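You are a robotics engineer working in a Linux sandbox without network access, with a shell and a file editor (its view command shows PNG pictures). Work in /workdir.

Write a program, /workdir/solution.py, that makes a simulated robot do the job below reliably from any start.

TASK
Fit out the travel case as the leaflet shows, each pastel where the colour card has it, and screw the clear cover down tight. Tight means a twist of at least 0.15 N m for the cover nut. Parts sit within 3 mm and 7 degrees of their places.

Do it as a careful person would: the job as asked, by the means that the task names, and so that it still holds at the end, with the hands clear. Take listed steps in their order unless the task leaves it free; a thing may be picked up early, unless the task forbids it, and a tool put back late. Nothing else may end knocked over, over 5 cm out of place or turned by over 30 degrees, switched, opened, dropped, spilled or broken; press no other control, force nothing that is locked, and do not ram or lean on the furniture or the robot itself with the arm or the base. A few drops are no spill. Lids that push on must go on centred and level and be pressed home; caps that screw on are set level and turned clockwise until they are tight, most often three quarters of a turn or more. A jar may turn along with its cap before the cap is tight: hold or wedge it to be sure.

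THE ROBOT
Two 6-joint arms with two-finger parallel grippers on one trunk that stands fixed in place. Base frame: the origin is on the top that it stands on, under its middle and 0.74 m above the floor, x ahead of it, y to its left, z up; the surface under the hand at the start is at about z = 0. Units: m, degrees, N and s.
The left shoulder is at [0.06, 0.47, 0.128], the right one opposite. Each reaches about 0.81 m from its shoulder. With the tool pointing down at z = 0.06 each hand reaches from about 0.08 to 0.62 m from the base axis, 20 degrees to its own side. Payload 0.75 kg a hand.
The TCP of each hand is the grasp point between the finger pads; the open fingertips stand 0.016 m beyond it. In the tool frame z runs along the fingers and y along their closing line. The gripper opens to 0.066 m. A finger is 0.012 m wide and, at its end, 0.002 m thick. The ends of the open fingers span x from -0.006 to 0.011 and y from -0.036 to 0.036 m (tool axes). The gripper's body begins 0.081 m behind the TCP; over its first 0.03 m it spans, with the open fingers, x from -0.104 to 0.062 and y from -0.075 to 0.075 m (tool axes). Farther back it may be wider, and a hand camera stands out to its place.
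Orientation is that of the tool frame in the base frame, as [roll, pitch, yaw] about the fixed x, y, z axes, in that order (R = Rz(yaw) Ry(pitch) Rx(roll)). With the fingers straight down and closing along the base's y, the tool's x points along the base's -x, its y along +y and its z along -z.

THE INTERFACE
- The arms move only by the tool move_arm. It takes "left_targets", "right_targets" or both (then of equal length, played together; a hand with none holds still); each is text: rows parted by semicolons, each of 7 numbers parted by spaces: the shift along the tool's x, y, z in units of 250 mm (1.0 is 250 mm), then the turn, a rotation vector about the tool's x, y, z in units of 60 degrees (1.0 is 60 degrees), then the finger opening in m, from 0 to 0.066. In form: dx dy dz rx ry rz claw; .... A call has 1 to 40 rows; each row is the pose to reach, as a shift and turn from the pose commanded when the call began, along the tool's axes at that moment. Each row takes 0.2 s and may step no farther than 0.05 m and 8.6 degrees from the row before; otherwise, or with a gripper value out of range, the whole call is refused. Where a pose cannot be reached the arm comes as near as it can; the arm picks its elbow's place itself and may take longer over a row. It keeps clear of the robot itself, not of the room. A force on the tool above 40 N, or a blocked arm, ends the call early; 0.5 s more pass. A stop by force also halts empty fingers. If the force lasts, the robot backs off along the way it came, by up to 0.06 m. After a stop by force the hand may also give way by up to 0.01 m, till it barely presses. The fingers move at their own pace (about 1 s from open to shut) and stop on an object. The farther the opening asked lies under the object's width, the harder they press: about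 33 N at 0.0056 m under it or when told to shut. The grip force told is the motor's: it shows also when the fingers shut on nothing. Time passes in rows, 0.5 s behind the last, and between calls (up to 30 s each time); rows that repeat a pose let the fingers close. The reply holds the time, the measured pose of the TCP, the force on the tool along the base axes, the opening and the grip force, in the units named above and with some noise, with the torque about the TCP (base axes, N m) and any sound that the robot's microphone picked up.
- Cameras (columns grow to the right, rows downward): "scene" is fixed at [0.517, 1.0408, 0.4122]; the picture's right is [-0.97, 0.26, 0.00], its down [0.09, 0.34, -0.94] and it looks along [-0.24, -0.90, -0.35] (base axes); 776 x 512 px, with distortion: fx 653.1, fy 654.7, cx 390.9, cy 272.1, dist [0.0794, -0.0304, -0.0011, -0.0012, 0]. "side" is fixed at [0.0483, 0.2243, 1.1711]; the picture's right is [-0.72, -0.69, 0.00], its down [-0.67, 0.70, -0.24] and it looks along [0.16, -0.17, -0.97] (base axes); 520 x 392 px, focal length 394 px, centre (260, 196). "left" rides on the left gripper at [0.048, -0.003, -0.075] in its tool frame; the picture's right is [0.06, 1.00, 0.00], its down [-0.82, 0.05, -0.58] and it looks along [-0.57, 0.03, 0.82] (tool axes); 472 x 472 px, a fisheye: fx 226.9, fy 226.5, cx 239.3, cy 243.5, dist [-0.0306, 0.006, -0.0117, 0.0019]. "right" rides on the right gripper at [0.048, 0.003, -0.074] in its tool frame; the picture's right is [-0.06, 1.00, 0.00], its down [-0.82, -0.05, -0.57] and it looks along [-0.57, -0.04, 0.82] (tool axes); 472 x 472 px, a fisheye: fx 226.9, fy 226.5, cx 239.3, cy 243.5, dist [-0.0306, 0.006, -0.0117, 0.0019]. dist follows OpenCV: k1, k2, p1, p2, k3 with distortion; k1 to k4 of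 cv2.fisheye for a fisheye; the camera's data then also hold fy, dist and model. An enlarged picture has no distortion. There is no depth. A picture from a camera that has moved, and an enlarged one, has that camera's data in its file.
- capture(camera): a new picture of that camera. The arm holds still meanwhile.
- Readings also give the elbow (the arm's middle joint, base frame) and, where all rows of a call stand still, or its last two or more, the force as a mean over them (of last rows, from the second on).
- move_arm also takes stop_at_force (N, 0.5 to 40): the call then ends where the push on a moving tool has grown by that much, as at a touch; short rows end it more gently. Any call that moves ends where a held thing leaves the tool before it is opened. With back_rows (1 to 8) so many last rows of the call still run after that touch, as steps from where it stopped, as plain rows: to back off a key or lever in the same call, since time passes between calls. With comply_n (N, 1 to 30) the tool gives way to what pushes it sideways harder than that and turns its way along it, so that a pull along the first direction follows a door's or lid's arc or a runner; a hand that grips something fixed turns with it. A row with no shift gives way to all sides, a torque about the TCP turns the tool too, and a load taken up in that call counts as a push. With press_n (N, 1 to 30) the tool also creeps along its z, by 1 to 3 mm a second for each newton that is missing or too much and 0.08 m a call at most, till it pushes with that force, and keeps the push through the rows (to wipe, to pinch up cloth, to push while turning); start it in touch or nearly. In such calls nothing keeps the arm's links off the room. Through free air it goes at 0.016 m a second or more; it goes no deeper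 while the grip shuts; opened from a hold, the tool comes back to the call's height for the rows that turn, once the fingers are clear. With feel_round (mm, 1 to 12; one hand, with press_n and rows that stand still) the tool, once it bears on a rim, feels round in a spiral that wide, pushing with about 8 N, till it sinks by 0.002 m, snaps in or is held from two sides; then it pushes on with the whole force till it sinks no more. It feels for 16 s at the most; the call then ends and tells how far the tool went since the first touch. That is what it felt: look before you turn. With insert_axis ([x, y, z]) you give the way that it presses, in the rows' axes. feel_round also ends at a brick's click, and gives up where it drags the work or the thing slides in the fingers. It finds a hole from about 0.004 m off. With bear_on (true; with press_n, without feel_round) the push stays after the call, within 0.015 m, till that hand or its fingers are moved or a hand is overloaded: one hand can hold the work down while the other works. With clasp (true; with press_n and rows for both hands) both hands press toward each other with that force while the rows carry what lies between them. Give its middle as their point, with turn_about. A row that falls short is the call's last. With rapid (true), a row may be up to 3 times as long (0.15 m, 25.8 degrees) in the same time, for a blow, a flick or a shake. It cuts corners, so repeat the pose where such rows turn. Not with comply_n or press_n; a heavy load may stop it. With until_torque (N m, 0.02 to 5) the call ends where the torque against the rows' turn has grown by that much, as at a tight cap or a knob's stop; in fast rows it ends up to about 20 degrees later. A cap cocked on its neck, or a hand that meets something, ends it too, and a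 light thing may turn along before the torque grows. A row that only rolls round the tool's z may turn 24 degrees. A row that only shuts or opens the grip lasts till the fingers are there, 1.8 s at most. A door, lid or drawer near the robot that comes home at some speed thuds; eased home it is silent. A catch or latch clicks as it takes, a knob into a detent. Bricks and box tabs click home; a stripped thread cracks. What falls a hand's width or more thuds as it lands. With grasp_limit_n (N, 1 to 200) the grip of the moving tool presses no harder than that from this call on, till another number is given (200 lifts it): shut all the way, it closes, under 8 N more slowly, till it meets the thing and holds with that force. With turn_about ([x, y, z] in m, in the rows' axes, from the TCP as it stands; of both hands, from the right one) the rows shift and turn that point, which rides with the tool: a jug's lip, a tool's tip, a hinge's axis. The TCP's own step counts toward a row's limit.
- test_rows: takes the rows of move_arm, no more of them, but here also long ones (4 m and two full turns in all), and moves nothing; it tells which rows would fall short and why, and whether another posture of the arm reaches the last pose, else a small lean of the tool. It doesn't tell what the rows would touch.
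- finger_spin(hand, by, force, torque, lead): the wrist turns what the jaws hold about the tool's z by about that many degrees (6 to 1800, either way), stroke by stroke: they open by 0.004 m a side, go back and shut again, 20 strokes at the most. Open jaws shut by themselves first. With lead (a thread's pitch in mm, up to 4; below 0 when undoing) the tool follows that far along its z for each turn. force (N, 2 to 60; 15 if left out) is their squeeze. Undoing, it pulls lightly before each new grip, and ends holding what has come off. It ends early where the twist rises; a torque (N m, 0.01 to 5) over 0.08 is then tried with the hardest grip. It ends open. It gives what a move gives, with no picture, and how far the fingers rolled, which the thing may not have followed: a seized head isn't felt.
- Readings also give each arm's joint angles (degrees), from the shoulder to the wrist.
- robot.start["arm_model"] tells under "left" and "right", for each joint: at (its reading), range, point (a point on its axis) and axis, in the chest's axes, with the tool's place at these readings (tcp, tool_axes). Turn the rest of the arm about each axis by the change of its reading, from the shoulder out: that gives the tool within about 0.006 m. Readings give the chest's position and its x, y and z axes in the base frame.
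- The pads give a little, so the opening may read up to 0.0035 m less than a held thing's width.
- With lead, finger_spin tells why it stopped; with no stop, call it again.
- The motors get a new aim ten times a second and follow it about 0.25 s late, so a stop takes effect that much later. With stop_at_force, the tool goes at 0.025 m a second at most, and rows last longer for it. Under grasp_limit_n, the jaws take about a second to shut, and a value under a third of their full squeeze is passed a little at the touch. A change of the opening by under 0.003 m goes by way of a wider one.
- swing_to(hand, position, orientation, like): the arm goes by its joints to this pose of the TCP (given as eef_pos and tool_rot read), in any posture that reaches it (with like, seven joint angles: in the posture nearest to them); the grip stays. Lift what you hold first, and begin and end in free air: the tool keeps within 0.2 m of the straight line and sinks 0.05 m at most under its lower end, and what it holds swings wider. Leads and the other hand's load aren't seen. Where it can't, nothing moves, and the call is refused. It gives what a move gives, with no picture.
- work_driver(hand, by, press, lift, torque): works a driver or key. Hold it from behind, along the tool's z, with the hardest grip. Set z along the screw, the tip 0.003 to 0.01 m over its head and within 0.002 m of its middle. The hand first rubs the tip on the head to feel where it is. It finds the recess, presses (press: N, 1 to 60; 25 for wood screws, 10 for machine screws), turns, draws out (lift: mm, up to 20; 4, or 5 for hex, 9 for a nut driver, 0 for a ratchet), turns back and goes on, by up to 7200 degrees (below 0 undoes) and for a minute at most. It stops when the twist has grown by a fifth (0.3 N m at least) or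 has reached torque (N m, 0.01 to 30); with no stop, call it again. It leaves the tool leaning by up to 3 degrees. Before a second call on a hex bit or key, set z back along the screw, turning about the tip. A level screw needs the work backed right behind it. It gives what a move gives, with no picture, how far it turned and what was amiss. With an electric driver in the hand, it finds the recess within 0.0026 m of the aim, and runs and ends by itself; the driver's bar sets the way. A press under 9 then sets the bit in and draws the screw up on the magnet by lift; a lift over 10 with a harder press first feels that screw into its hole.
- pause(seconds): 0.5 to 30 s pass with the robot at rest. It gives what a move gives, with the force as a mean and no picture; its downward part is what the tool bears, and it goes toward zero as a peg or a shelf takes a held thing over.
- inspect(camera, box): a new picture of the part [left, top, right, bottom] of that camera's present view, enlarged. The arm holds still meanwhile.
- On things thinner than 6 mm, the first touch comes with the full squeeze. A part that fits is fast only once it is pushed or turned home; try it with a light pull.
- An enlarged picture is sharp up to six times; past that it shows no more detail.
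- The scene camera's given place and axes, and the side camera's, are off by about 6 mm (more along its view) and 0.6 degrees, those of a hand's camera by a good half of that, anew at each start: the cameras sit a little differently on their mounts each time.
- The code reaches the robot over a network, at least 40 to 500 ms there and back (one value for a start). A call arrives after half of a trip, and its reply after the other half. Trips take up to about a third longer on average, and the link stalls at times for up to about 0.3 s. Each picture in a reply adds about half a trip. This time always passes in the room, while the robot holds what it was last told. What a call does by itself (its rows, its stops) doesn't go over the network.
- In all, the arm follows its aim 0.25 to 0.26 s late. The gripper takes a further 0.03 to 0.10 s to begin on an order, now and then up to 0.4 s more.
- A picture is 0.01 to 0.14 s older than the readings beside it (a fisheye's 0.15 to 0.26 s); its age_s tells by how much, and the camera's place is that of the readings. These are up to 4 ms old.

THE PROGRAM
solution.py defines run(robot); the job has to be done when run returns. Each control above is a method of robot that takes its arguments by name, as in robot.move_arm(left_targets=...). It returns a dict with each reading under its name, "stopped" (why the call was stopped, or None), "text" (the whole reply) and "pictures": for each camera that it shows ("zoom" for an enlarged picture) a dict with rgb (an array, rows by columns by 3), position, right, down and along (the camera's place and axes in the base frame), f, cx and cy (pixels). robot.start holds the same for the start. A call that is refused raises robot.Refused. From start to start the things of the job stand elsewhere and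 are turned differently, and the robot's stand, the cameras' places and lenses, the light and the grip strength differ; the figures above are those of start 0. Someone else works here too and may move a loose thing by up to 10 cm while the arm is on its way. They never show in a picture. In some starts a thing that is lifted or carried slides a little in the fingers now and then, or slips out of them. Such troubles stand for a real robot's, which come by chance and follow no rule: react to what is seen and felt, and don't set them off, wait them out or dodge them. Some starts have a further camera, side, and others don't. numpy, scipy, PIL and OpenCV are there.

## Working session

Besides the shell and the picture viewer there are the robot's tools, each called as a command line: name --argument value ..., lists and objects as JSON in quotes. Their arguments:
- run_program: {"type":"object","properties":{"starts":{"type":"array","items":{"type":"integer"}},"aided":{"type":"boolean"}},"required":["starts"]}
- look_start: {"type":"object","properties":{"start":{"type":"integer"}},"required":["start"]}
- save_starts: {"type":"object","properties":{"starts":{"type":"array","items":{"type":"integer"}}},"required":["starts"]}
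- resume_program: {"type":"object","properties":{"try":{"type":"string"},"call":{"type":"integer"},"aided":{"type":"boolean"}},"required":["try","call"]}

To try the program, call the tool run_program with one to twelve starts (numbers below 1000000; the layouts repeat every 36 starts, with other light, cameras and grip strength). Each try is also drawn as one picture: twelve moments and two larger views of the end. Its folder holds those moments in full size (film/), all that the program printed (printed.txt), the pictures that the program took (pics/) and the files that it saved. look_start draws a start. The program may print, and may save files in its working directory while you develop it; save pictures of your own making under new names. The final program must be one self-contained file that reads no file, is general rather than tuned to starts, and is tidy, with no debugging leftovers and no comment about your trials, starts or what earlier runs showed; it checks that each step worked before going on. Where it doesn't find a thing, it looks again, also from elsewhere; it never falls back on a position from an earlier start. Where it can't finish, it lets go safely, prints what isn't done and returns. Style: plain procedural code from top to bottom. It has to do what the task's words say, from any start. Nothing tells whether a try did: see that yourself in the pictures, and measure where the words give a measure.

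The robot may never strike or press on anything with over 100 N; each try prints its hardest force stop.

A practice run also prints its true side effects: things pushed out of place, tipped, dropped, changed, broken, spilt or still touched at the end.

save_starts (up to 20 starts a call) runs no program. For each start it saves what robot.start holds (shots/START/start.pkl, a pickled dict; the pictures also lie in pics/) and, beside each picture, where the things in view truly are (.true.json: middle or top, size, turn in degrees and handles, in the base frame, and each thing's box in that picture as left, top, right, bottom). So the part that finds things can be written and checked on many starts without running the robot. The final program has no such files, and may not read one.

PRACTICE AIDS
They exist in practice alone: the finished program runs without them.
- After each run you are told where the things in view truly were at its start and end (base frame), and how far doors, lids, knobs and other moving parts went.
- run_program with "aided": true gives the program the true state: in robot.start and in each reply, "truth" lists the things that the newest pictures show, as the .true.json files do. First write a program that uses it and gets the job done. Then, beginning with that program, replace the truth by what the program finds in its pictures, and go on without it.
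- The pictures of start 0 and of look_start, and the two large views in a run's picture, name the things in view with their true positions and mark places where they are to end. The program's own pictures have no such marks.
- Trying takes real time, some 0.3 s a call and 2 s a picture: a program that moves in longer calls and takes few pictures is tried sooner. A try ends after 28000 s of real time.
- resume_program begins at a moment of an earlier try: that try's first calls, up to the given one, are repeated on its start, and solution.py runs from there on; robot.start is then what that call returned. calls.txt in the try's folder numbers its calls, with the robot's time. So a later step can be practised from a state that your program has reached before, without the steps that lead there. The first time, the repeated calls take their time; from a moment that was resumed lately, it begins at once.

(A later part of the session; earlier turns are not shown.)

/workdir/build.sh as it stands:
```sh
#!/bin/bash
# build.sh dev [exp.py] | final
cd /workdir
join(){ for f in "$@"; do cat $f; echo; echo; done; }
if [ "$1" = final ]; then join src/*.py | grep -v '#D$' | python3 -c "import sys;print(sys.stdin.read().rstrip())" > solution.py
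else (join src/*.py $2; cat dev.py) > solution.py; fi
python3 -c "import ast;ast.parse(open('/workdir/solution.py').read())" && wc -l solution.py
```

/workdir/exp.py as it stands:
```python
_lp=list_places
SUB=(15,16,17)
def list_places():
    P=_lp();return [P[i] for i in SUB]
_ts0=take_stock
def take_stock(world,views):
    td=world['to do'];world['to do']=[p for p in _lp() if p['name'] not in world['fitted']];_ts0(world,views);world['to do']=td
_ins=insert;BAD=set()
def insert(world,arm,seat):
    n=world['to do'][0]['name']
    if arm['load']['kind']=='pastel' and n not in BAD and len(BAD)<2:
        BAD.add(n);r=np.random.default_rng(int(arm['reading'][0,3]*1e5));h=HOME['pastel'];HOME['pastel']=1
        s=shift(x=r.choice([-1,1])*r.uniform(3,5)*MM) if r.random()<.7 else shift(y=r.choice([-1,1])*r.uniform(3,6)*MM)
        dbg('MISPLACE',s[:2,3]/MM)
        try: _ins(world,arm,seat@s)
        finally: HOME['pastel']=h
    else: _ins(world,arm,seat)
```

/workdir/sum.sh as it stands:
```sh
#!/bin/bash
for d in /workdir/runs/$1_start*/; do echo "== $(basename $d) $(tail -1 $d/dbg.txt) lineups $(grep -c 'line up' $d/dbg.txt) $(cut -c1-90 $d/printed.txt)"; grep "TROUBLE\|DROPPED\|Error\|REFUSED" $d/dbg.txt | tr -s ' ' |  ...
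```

run_program --starts '[0,1,2,3,4,5,6,7]' --aided true

```text
start 0: the program ran to its end; ended at 1015 s after 693 calls; force stops 0; side effects: none; picture: runs/032_start0/film.png
truly, at the start (base frame, m): case divider middle [0.196, 0.1, 0.015], turned 0.0 degrees; case divider middle [0.23, 0.1, 0.015], turned 0.0 degrees; case divider middle [0.264, 0.1, 0.015], turned 0.0 degrees; yellow half stick middle [0.561, 0.019, 0.008], turned 74.0 degrees; orange half stick middle [0.168, -0.309, 0.008], turned -111.0 degrees; red half stick middle [0.49, -0.204, 0.008], turned -102.0 degrees; pink half stick middle [0.494, -0.292, 0.008], turned -10.0 degrees; purple half stick middle [0.143, 0.161, 0.008], turned 84.0 degrees; blue half stick middle [0.325, -0.266, 0.012], turned -77.0 degrees; teal half stick middle [0.496, -0.099, 0.008], turned -132.0 degrees; green half stick middle [0.397, -0.412, 0.008], turned 96.0 degrees; brown half stick middle [0.132, -0.104, 0.008], turned 31.0 degrees; white half stick middle [0.243, -0.042, 0.008], turned 173.0 degrees; grey half stick middle [0.397, -0.294, 0.012], turned 73.0 degrees; black half stick middle [0.182, -0.178, 0.008], turned 30.0 degrees; clear case cover middle [0.294, 0.458, 0.011], turned -86.0 degrees
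truly, at the end (base frame, m): case divider middle [0.385, 0.099, 0.018], turned 90.0 degrees; case divider middle [0.233, 0.1, 0.015], turned -53.0 degrees; case divider middle [0.385, 0.165, 0.018], turned 90.0 degrees; yellow half stick middle [0.561, 0.019, 0.008], turned 74.0 degrees; orange half stick middle [0.168, -0.309, 0.008], turned -111.0 degrees; red half stick middle [0.49, -0.204, 0.008], turned -102.0 degrees; pink half stick middle [0.494, -0.292, 0.008], turned -10.0 degrees; purple half stick middle [0.143, 0.161, 0.008], turned 84.0 degrees; blue half stick middle [0.325, -0.266, 0.012], turned -77.0 degrees; teal half stick middle [0.496, -0.099, 0.008], turned -132.0 degrees; green half stick middle [0.397, -0.412, 0.008], turned 96.0 degrees; brown half stick middle [0.132, -0.104, 0.008], turned 31.0 degrees; white half stick middle [0.243, -0.042, 0.008], turned 173.0 degrees; grey half stick middle [0.397, -0.294, 0.012], turned 73.0 degrees; black half stick middle [0.182, -0.178, 0.008], turned 30.0 degrees; clear case cover middle [0.294, 0.458, 0.011], turned -86.0 degrees
Stopped: it is nowhere in sight. Not done: divider 3.

start 1: the program ran to its end; ended at 365 s after 220 calls; force stops 0; side effects: none; picture: runs/032_start1/film.png
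truly, at the start (base frame, m): case divider middle [0.196, 0.1, 0.015], turned 0.0 degrees; case divider middle [0.23, 0.1, 0.015], turned 0.0 degrees; case divider middle [0.264, 0.1, 0.015], turned 0.0 degrees; yellow half stick middle [0.554, 0.063, 0.008], turned -18.0 degrees; orange half stick middle [0.284, -0.237, 0.012], turned -151.0 degrees; red half stick middle [0.246, -0.044, 0.008], turned 144.0 degrees; pink half stick middle [0.606, -0.327, 0.008], turned -151.0 degrees; purple half stick middle [0.102, -0.026, 0.008], turned -166.0 degrees; blue half stick middle [0.175, -0.269, 0.008], turned -122.0 degrees; teal half stick middle [0.325, -0.44, 0.008], turned -154.0 degrees; green half stick middle [0.184, -0.002, 0.008], turned 83.0 degrees; brown half stick middle [0.394, -0.123, 0.012], turned 98.0 degrees; white half stick middle [0.501, -0.237, 0.008], turned 37.0 degrees; grey half stick middle [0.402, -0.419, 0.008], turned -173.0 degrees; black half stick middle [0.296, -0.162, 0.012], turned 175.0 degrees; clear case cover middle [0.342, 0.371, 0.011], turned 0.0 degrees
truly, at the end (base frame, m): case divider middle [0.385, 0.034, 0.018], turned 90.0 degrees; case divider middle [0.386, 0.099, 0.018], turned 90.0 degrees; case divider middle [0.386, 0.166, 0.018], turned 90.0 degrees; yellow half stick middle [0.554, 0.063, 0.008], turned -18.0 degrees; orange half stick middle [0.284, -0.237, 0.012], turned -151.0 degrees; red half stick middle [0.246, -0.044, 0.008], turned 144.0 degrees; pink half stick middle [0.606, -0.327, 0.008], turned -151.0 degrees; purple half stick middle [0.102, -0.026, 0.008], turned -166.0 degrees; blue half stick middle [0.175, -0.269, 0.008], turned -122.0 degrees; teal half stick middle [0.325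, -0.44, 0.008], turned -154.0 degrees; green half stick middle [0.184, -0.002, 0.008], turned 83.0 degrees; brown half stick middle [0.394, -0.123, 0.012], turned 98.0 degrees; white half stick middle [0.501, -0.237, 0.008], turned 37.0 degrees; grey half stick middle [0.402, -0.419, 0.008], turned -173.0 degrees; black half stick middle [0.296, -0.162, 0.012], turned 175.0 degrees; clear case cover middle [0.342, 0.371, 0.011], turned 0.0 degrees

start 2: the program ran to its end; ended at 396 s after 222 calls; force stops 0; side effects: none; picture: runs/032_start2/film.png
truly, at the start (base frame, m): case divider middle [0.196, 0.0, 0.015], turned 0.0 degrees; case divider middle [0.23, 0.0, 0.015], turned 0.0 degrees; case divider middle [0.264, 0.0, 0.015], turned 0.0 degrees; yellow half stick middle [0.492, -0.309, 0.008], turned 21.0 degrees; orange half stick middle [0.311, -0.373, 0.012], turned 59.0 degrees; red half stick middle [0.126, -0.102, 0.008], turned 1.0 degrees; pink half stick middle [0.353, -0.494, 0.008], turned 165.0 degrees; purple half stick middle [0.261, -0.304, 0.012], turned 171.0 degrees; blue half stick middle [0.109, -0.266, 0.008], turned -2.0 degrees; teal half stick middle [0.274, -0.218, 0.012], turned 115.0 degrees; green half stick middle [0.335, -0.202, 0.012], turned -180.0 degrees; brown half stick middle [0.216, -0.492, 0.008], turned 133.0 degrees; white half stick middle [0.068, -0.097, 0.008], turned 120.0 degrees; grey half stick middle [0.563, -0.45, 0.008], turned 123.0 degrees; black half stick middle [0.492, -0.244, 0.008], turned -44.0 degrees; clear case cover middle [0.326, 0.388, 0.011], turned -169.0 degrees
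truly, at the end (base frame, m): case divider middle [0.385, -0.066, 0.018], turned -90.0 degrees; case divider middle [0.384, -0.001, 0.018], turned -90.0 degrees; case divider middle [0.384, 0.066, 0.018], turned 90.0 degrees; yellow half stick middle [0.492, -0.309, 0.008], turned 21.0 degrees; orange half stick middle [0.311, -0.373, 0.012], turned 59.0 degrees; red half stick middle [0.126, -0.102, 0.008], turned 1.0 degrees; pink half stick middle [0.353, -0.494, 0.008], turned 165.0 degrees; purple half stick middle [0.261, -0.304, 0.012], turned 171.0 degrees; blue half stick middle [0.109, -0.266, 0.008], turned -2.0 degrees; teal half stick middle [0.274, -0.218, 0.012], turned 115.0 degrees; green half stick middle [0.335, -0.202, 0.012], turned -180.0 degrees; brown half stick middle [0.216, -0.492, 0.008], turned 133.0 degrees; white half stick middle [0.068, -0.097, 0.008], turned 120.0 degrees; grey half stick middle [0.563, -0.45, 0.008], turned 123.0 degrees; black half stick middle [0.492, -0.244, 0.008], turned -44.0 degrees; clear case cover middle [0.326, 0.388, 0.011], turned -169.0 degrees

start 3: the program ran to its end; ended at 870 s after 482 calls; force stops 0; side effects: none; picture: runs/032_start3/film.png
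truly, at the start (base frame, m): case divider middle [0.196, 0.1, 0.015], turned 0.0 degrees; case divider middle [0.23, 0.1, 0.015], turned 0.0 degrees; case divider middle [0.264, 0.1, 0.015], turned 0.0 degrees; yellow half stick middle [0.075, 0.166, 0.008], turned 163.0 degrees; orange half stick middle [0.453, -0.349, 0.008], turned -164.0 degrees; red half stick middle [0.51, -0.299, 0.008], turned -4.0 degrees; pink half stick middle [0.124, 0.022, 0.008], turned 42.0 degrees; purple half stick middle [0.375, -0.293, 0.012], turned -42.0 degrees; blue half stick middle [0.505, -0.18, 0.008], turned 88.0 degrees; teal half stick middle [0.468, -0.092, 0.008], turned -31.0 degrees; green half stick middle [0.403, -0.41, 0.008], turned 121.0 degrees; brown half stick middle [0.302, -0.139, 0.012], turned -68.0 degrees; white half stick middle [0.091, -0.111, 0.008], turned -177.0 degrees; grey half stick middle [0.182, -0.249, 0.008], turned -58.0 degrees; black half stick middle [0.407, -0.192, 0.012], turned -152.0 degrees; clear case cover middle [0.299, 0.473, 0.011], turned 177.0 degrees
truly, at the end (base frame, m): case divider middle [0.154, 0.105, 0.003], turned -144.0 degrees; case divider middle [0.385, 0.099, 0.018], turned 90.0 degrees; case divider middle [0.385, 0.166, 0.018], turned 90.0 degrees; yellow half stick middle [0.075, 0.166, 0.008], turned 163.0 degrees; orange half stick middle [0.453, -0.349, 0.008], turned -164.0 degrees; red half stick middle [0.51, -0.299, 0.008], turned -4.0 degrees; pink half stick middle [0.124, 0.022, 0.008], turned 42.0 degrees; purple half stick middle [0.375, -0.293, 0.012], turned -42.0 degrees; blue half stick middle [0.505, -0.18, 0.008], turned 88.0 degrees; teal half stick middle [0.468, -0.092, 0.008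], turned -31.0 degrees; green half stick middle [0.403, -0.41, 0.008], turned 121.0 degrees; brown half stick middle [0.302, -0.139, 0.012], turned -68.0 degrees; white half stick middle [0.091, -0.111, 0.008], turned -177.0 degrees; grey half stick middle [0.182, -0.249, 0.008], turned -58.0 degrees; black half stick middle [0.407, -0.192, 0.012], turned -152.0 degrees; clear case cover middle [0.299, 0.473, 0.011], turned 177.0 degrees
Stopped: it is nowhere in sight. Not done: divider 3.

start 4: the program ran to its end; ended at 963 s after 680 calls; force stops 0; side effects: none; picture: runs/032_start4/film.png
truly, at the start (base frame, m): case divider middle [0.146, 0.15, 0.015], turned 0.0 degrees; case divider middle [0.18, 0.15, 0.015], turned 0.0 degrees; case divider middle [0.214, 0.15, 0.015], turned 0.0 degrees; yellow half stick middle [0.14, 0.048, 0.008], turned 91.0 degrees; orange half stick middle [0.436, -0.124, 0.008], turned 1.0 degrees; red half stick middle [0.213, -0.188, 0.012], turned 85.0 degrees; pink half stick middle [0.086, -0.164, 0.008], turned 136.0 degrees; purple half stick middle [0.074, 0.033, 0.008], turned 79.0 degrees; blue half stick middle [0.588, -0.254, 0.008], turned 130.0 degrees; teal half stick middle [0.346, -0.027, 0.008], turned 0.0 degrees; green half stick middle [-0.005, 0.1, 0.008], turned -74.0 degrees; brown half stick middle [0.236, -0.353, 0.008], turned -47.0 degrees; white half stick middle [0.366, -0.348, 0.008], turned 175.0 degrees; grey half stick middle [0.173, -0.165, 0.008], turned -89.0 degrees; black half stick middle [0.221, -0.118, 0.012], turned 142.0 degrees; clear case cover middle [0.276, 0.482, 0.011], turned -2.0 degrees
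truly, at the end (base frame, m): case divider middle [0.335, 0.15, 0.018], turned 90.0 degrees; case divider middle [0.335, 0.216, 0.018], turned 90.0 degrees; case divider middle [0.208, 0.149, 0.015], turned 167.0 degrees; yellow half stick middle [0.14, 0.048, 0.008], turned 91.0 degrees; orange half stick middle [0.436, -0.124, 0.008], turned 1.0 degrees; red half stick middle [0.213, -0.188, 0.012], turned 85.0 degrees; pink half stick middle [0.086, -0.164, 0.008], turned 136.0 degrees; purple half stick middle [0.074, 0.033, 0.008], turned 79.0 degrees; blue half stick middle [0.588, -0.254, 0.008], turned 130.0 degrees; teal half stick middle [0.346, -0.027, 0.008], turned 0.0 degrees; green half stick middle [-0.005, 0.1, 0.008], turned -74.0 degrees; brown half stick middle [0.236, -0.353, 0.008], turned -47.0 degrees; white half stick middle [0.366, -0.348, 0.008], turned 175.0 degrees; grey half stick middle [0.173, -0.165, 0.008], turned -89.0 degrees; black half stick middle [0.221, -0.118, 0.012], turned 142.0 degrees; clear case cover middle [0.276, 0.482, 0.011], turned -2.0 degrees
Stopped: it is nowhere in sight. Not done: divider 3.

start 5: the program ran to its end; ended at 378 s after 215 calls; force stops 0; side effects: none; picture: runs/032_start5/film.png
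truly, at the start (base frame, m): case divider middle [0.196, 0.1, 0.015], turned 0.0 degrees; case divider middle [0.23, 0.1, 0.015], turned 0.0 degrees; case divider middle [0.264, 0.1, 0.015], turned 0.0 degrees; yellow half stick middle [0.176, -0.198, 0.008], turned -147.0 degrees; orange half stick middle [0.443, -0.42, 0.008], turned -119.0 degrees; red half stick middle [0.108, 0.051, 0.008], turned 124.0 degrees; pink half stick middle [0.357, -0.366, 0.008], turned 165.0 degrees; purple half stick middle [0.278, -0.406, 0.008], turned 72.0 degrees; blue half stick middle [0.303, -0.191, 0.012], turned -50.0 degrees; teal half stick middle [0.506, -0.064, 0.008], turned -15.0 degrees; green half stick middle [0.203, -0.333, 0.008], turned -83.0 degrees; brown half stick middle [0.523, -0.117, 0.008], turned -65.0 degrees; white half stick middle [0.114, -0.012, 0.008], turned -96.0 degrees; grey half stick middle [0.498, -0.311, 0.008], turned -150.0 degrees; black half stick middle [0.44, -0.139, 0.012], turned 96.0 degrees; clear case cover middle [0.344, 0.398, 0.011], turned 0.0 degrees
truly, at the end (base frame, m): case divider middle [0.385, 0.033, 0.018], turned 90.0 degrees; case divider middle [0.385, 0.099, 0.018], turned 90.0 degrees; case divider middle [0.386, 0.165, 0.018], turned 90.0 degrees; yellow half stick middle [0.176, -0.198, 0.008], turned -147.0 degrees; orange half stick middle [0.443, -0.42, 0.008], turned -119.0 degrees; red half stick middle [0.108, 0.051, 0.008], turned 124.0 degrees; pink half stick middle [0.357, -0.366, 0.008], turned 165.0 degrees; purple half stick middle [0.278, -0.406, 0.008], turned 72.0 degrees; blue half stick middle [0.303, -0.191, 0.012], turned -50.0 degrees; teal half stick middle [0.506, -0.064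, 0.008], turned -15.0 degrees; green half stick middle [0.203, -0.333, 0.008], turned -83.0 degrees; brown half stick middle [0.523, -0.117, 0.008], turned -65.0 degrees; white half stick middle [0.114, -0.012, 0.008], turned -96.0 degrees; grey half stick middle [0.498, -0.311, 0.008], turned -150.0 degrees; black half stick middle [0.44, -0.139, 0.012], turned 96.0 degrees; clear case cover middle [0.344, 0.398, 0.011], turned 0.0 degrees

start 6: the program ran to its end; ended at 737 s after 473 calls; force stops 0; side effects: none; picture: runs/032_start6/film.png
truly, at the start (base frame, m): case divider middle [0.196, 0.0, 0.015], turned 0.0 degrees; case divider middle [0.23, 0.0, 0.015], turned 0.0 degrees; case divider middle [0.264, 0.0, 0.015], turned 0.0 degrees; yellow half stick middle [0.425, -0.325, 0.012], turned -77.0 degrees; orange half stick middle [0.421, -0.524, 0.008], turned -35.0 degrees; red half stick middle [0.204, -0.145, 0.008], turned 17.0 degrees; pink half stick middle [0.512, -0.176, 0.008], turned 42.0 degrees; purple half stick middle [0.358, -0.404, 0.012], turned -105.0 degrees; blue half stick middle [0.526, -0.254, 0.008], turned -90.0 degrees; teal half stick middle [0.539, -0.465, 0.008], turned 98.0 degrees; green half stick middle [0.501, -0.351, 0.008], turned 111.0 degrees; brown half stick middle [0.174, -0.204, 0.008], turned 93.0 degrees; white half stick middle [0.381, -0.249, 0.012], turned -88.0 degrees; grey half stick middle [0.371, -0.312, 0.012], turned -74.0 degrees; black half stick middle [0.264, -0.404, 0.012], turned 80.0 degrees; clear case cover middle [0.268, 0.294, 0.011], turned 168.0 degrees
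truly, at the end (base frame, m): case divider middle [0.204, -0.001, 0.015], turned -170.0 degrees; case divider middle [0.384, 0.0, 0.018], turned 90.0 degrees; case divider middle [0.385, 0.066, 0.018], turned 90.0 degrees; yellow half stick middle [0.425, -0.325, 0.012], turned -77.0 degrees; orange half stick middle [0.421, -0.524, 0.008], turned -35.0 degrees; red half stick middle [0.204, -0.145, 0.008], turned 17.0 degrees; pink half stick middle [0.512, -0.176, 0.008], turned 42.0 degrees; purple half stick middle [0.358, -0.404, 0.012], turned -105.0 degrees; blue half stick middle [0.526, -0.254, 0.008], turned -90.0 degrees; teal half stick middle [0.539, -0.465, 0.008], turned 98.0 degrees; green half stick middle [0.501, -0.351, 0.008], turned 111.0 degrees; brown half stick middle [0.174, -0.204, 0.008], turned 93.0 degrees; white half stick middle [0.381, -0.249, 0.012], turned -88.0 degrees; grey half stick middle [0.371, -0.312, 0.012], turned -74.0 degrees; black half stick middle [0.264, -0.404, 0.012], turned 80.0 degrees; clear case cover middle [0.268, 0.294, 0.011], turned 168.0 degrees
Stopped: it is nowhere in sight. Not done: divider 3.

start 7: the program ran to its end; ended at 357 s after 217 calls; force stops 0; side effects: none; picture: runs/032_start7/film.png
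truly, at the start (base frame, m): case divider middle [0.196, 0.1, 0.015], turned 0.0 degrees; case divider middle [0.23, 0.1, 0.015], turned 0.0 degrees; case divider middle [0.264, 0.1, 0.015], turned 0.0 degrees; yellow half stick middle [0.276, -0.214, 0.012], turned -25.0 degrees; orange half stick middle [0.429, -0.399, 0.008], turned -158.0 degrees; red half stick middle [0.26, -0.396, 0.008], turned 71.0 degrees; pink half stick middle [0.549, -0.072, 0.008], turned 123.0 degrees; purple half stick middle [0.191, -0.026, 0.008], turned 55.0 degrees; blue half stick middle [0.103, -0.083, 0.008], turned 169.0 degrees; teal half stick middle [0.347, -0.2, 0.012], turned -178.0 degrees; green half stick middle [0.174, -0.106, 0.008], turned -102.0 degrees; brown half stick middle [0.096, -0.214, 0.008], turned 137.0 degrees; white half stick middle [0.465, -0.098, 0.008], turned -113.0 degrees; grey half stick middle [0.145, 0.254, 0.008], turned -156.0 degrees; black half stick middle [0.54, -0.305, 0.008], turned -167.0 degrees; clear case cover middle [0.31, 0.458, 0.011], turned 119.0 degrees
truly, at the end (base frame, m): case divider middle [0.385, 0.034, 0.018], turned 90.0 degrees; case divider middle [0.385, 0.1, 0.018], turned 90.0 degrees; case divider middle [0.385, 0.166, 0.018], turned 90.0 degrees; yellow half stick middle [0.276, -0.214, 0.012], turned -25.0 degrees; orange half stick middle [0.429, -0.399, 0.008], turned -158.0 degrees; red half stick middle [0.26, -0.396, 0.008], turned 71.0 degrees; pink half stick middle [0.549, -0.072, 0.008], turned 123.0 degrees; purple half stick middle [0.191, -0.026, 0.008], turned 55.0 degrees; blue half stick middle [0.103, -0.083, 0.008], turned 169.0 degrees; teal half stick middle [0.347, -0.2,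 0.012], turned -178.0 degrees; green half stick middle [0.174, -0.106, 0.008], turned -102.0 degrees; brown half stick middle [0.096, -0.214, 0.008], turned 137.0 degrees; white half stick middle [0.465, -0.098, 0.008], turned -113.0 degrees; grey half stick middle [0.145, 0.254, 0.008], turned -156.0 degrees; black half stick middle [0.54, -0.305, 0.008], turned -167.0 degrees; clear case cover middle [0.31, 0.458, 0.011], turned 119.0 degrees
```

```bash
cd /workdir && ./sum.sh 032 12 | head -70; rm -rf runs/030_* runs/031_*/pics runs/032_*/pics; df -h /workdir | tail -1; cp -r src old/src_run033 && ./build.sh dev
```

```text
== 032_start0 693 real time 783 cpu 33 lineups 2 Stopped: it is nowhere in sight. Not done: divider 3.
102 TROUBLE the divider slipped out of the fingers
102 DROPPED [233.1 94.2 42.57] [230.59 97.2 4.87] 0.0
151 TROUBLE the fingers missed the divider
201 TROUBLE the fingers missed the divider
248 TROUBLE the fingers missed the divider
295 TROUBLE the fingers missed the divider
405 TROUBLE it is nowhere in sight
437 TROUBLE it is nowhere in sight
469 TROUBLE it is nowhere in sight
501 TROUBLE it is nowhere in sight
533 TROUBLE it is nowhere in sight
565 TROUBLE it is nowhere in sight
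== 032_start1 220 real time 345 cpu 28 lineups 3 
62 TROUBLE the divider slipped out of the fingers
62 DROPPED [263.07 98.31 39.1 ] [263.01 99.54 4.18] 0.0
== 032_start2 222 real time 367 cpu 27 lineups 3 
147 TROUBLE the divider slipped out of the fingers
147 DROPPED [197.21 0.72 38.8 ] [196.39 0.44 4.28] 0.0
== 032_start3 482 real time 634 cpu 30 lineups 2 Stopped: it is nowhere in sight. Not done: divider 3.
137 TROUBLE the divider slipped out of the fingers
137 DROPPED [197.47 102.76 40.22] [198.34 103.99 4.17] 0.0
183 TROUBLE the fingers missed the divider
229 TROUBLE the fingers missed the divider
275 TROUBLE the fingers missed the divider
320 TROUBLE the fingers missed the divider
354 TROUBLE it is nowhere in sight
386 TROUBLE it is nowhere in sight
418 TROUBLE it is nowhere in sight
450 TROUBLE it is nowhere in sight
482 TROUBLE it is nowhere in sight
== 032_start4 680 real time 763 cpu 33 lineups 2 Stopped: it is nowhere in sight. Not done: divider 3.
62 TROUBLE the divider slipped out of the fingers
62 DROPPED [219.16 149.14 41.19] [218.03 149.77 4.56] 0.0
108 TROUBLE the fingers missed the divider
153 TROUBLE the fingers missed the divider
198 TROUBLE the fingers missed the divider
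244 TROUBLE the fingers missed the divider
392 TROUBLE it is nowhere in sight
424 TROUBLE it is nowhere in sight
456 TROUBLE it is nowhere in sight
488 TROUBLE it is nowhere in sight
520 TROUBLE it is nowhere in sight
552 TROUBLE it is nowhere in sight
== 032_start5 215 real time 363 cpu 28 lineups 3 
137 TROUBLE the divider slipped out of the fingers
137 DROPPED [192.44 102.68 39.18] [192.49 102.93 3.36] 0.0
== 032_start6 473 real time 625 cpu 31 lineups 2 Stopped: it is nowhere in sight. Not done: divider 3.
145 TROUBLE the divider slipped out of the fingers
145 DROPPED [192.71 4.91 38.43] [193.74 5.41 4.08] 0.0
182 TROUBLE the divider is not where it was
218 TROUBLE the divider is not where it was
264 TROUBLE the fingers missed the divider
311 TROUBLE the fingers missed the divider
345 TROUBLE it is nowhere in sight
377 TROUBLE it is nowhere in sight
409 TROUBLE it is nowhere in sight
441 TROUBLE it is nowhere in sight
473 TROUBLE it is nowhere in sight
== 032_start7 217 real time 333 cpu 26 lineups 3 
101 TROUBLE the divider slipped out of the fingers
101 DROPPED [230.27 101.23 40.61] [228.89 101.87 4.07] 0.0
/dev/vda        252G   19G   64G  23% /
1564 solution.py
```

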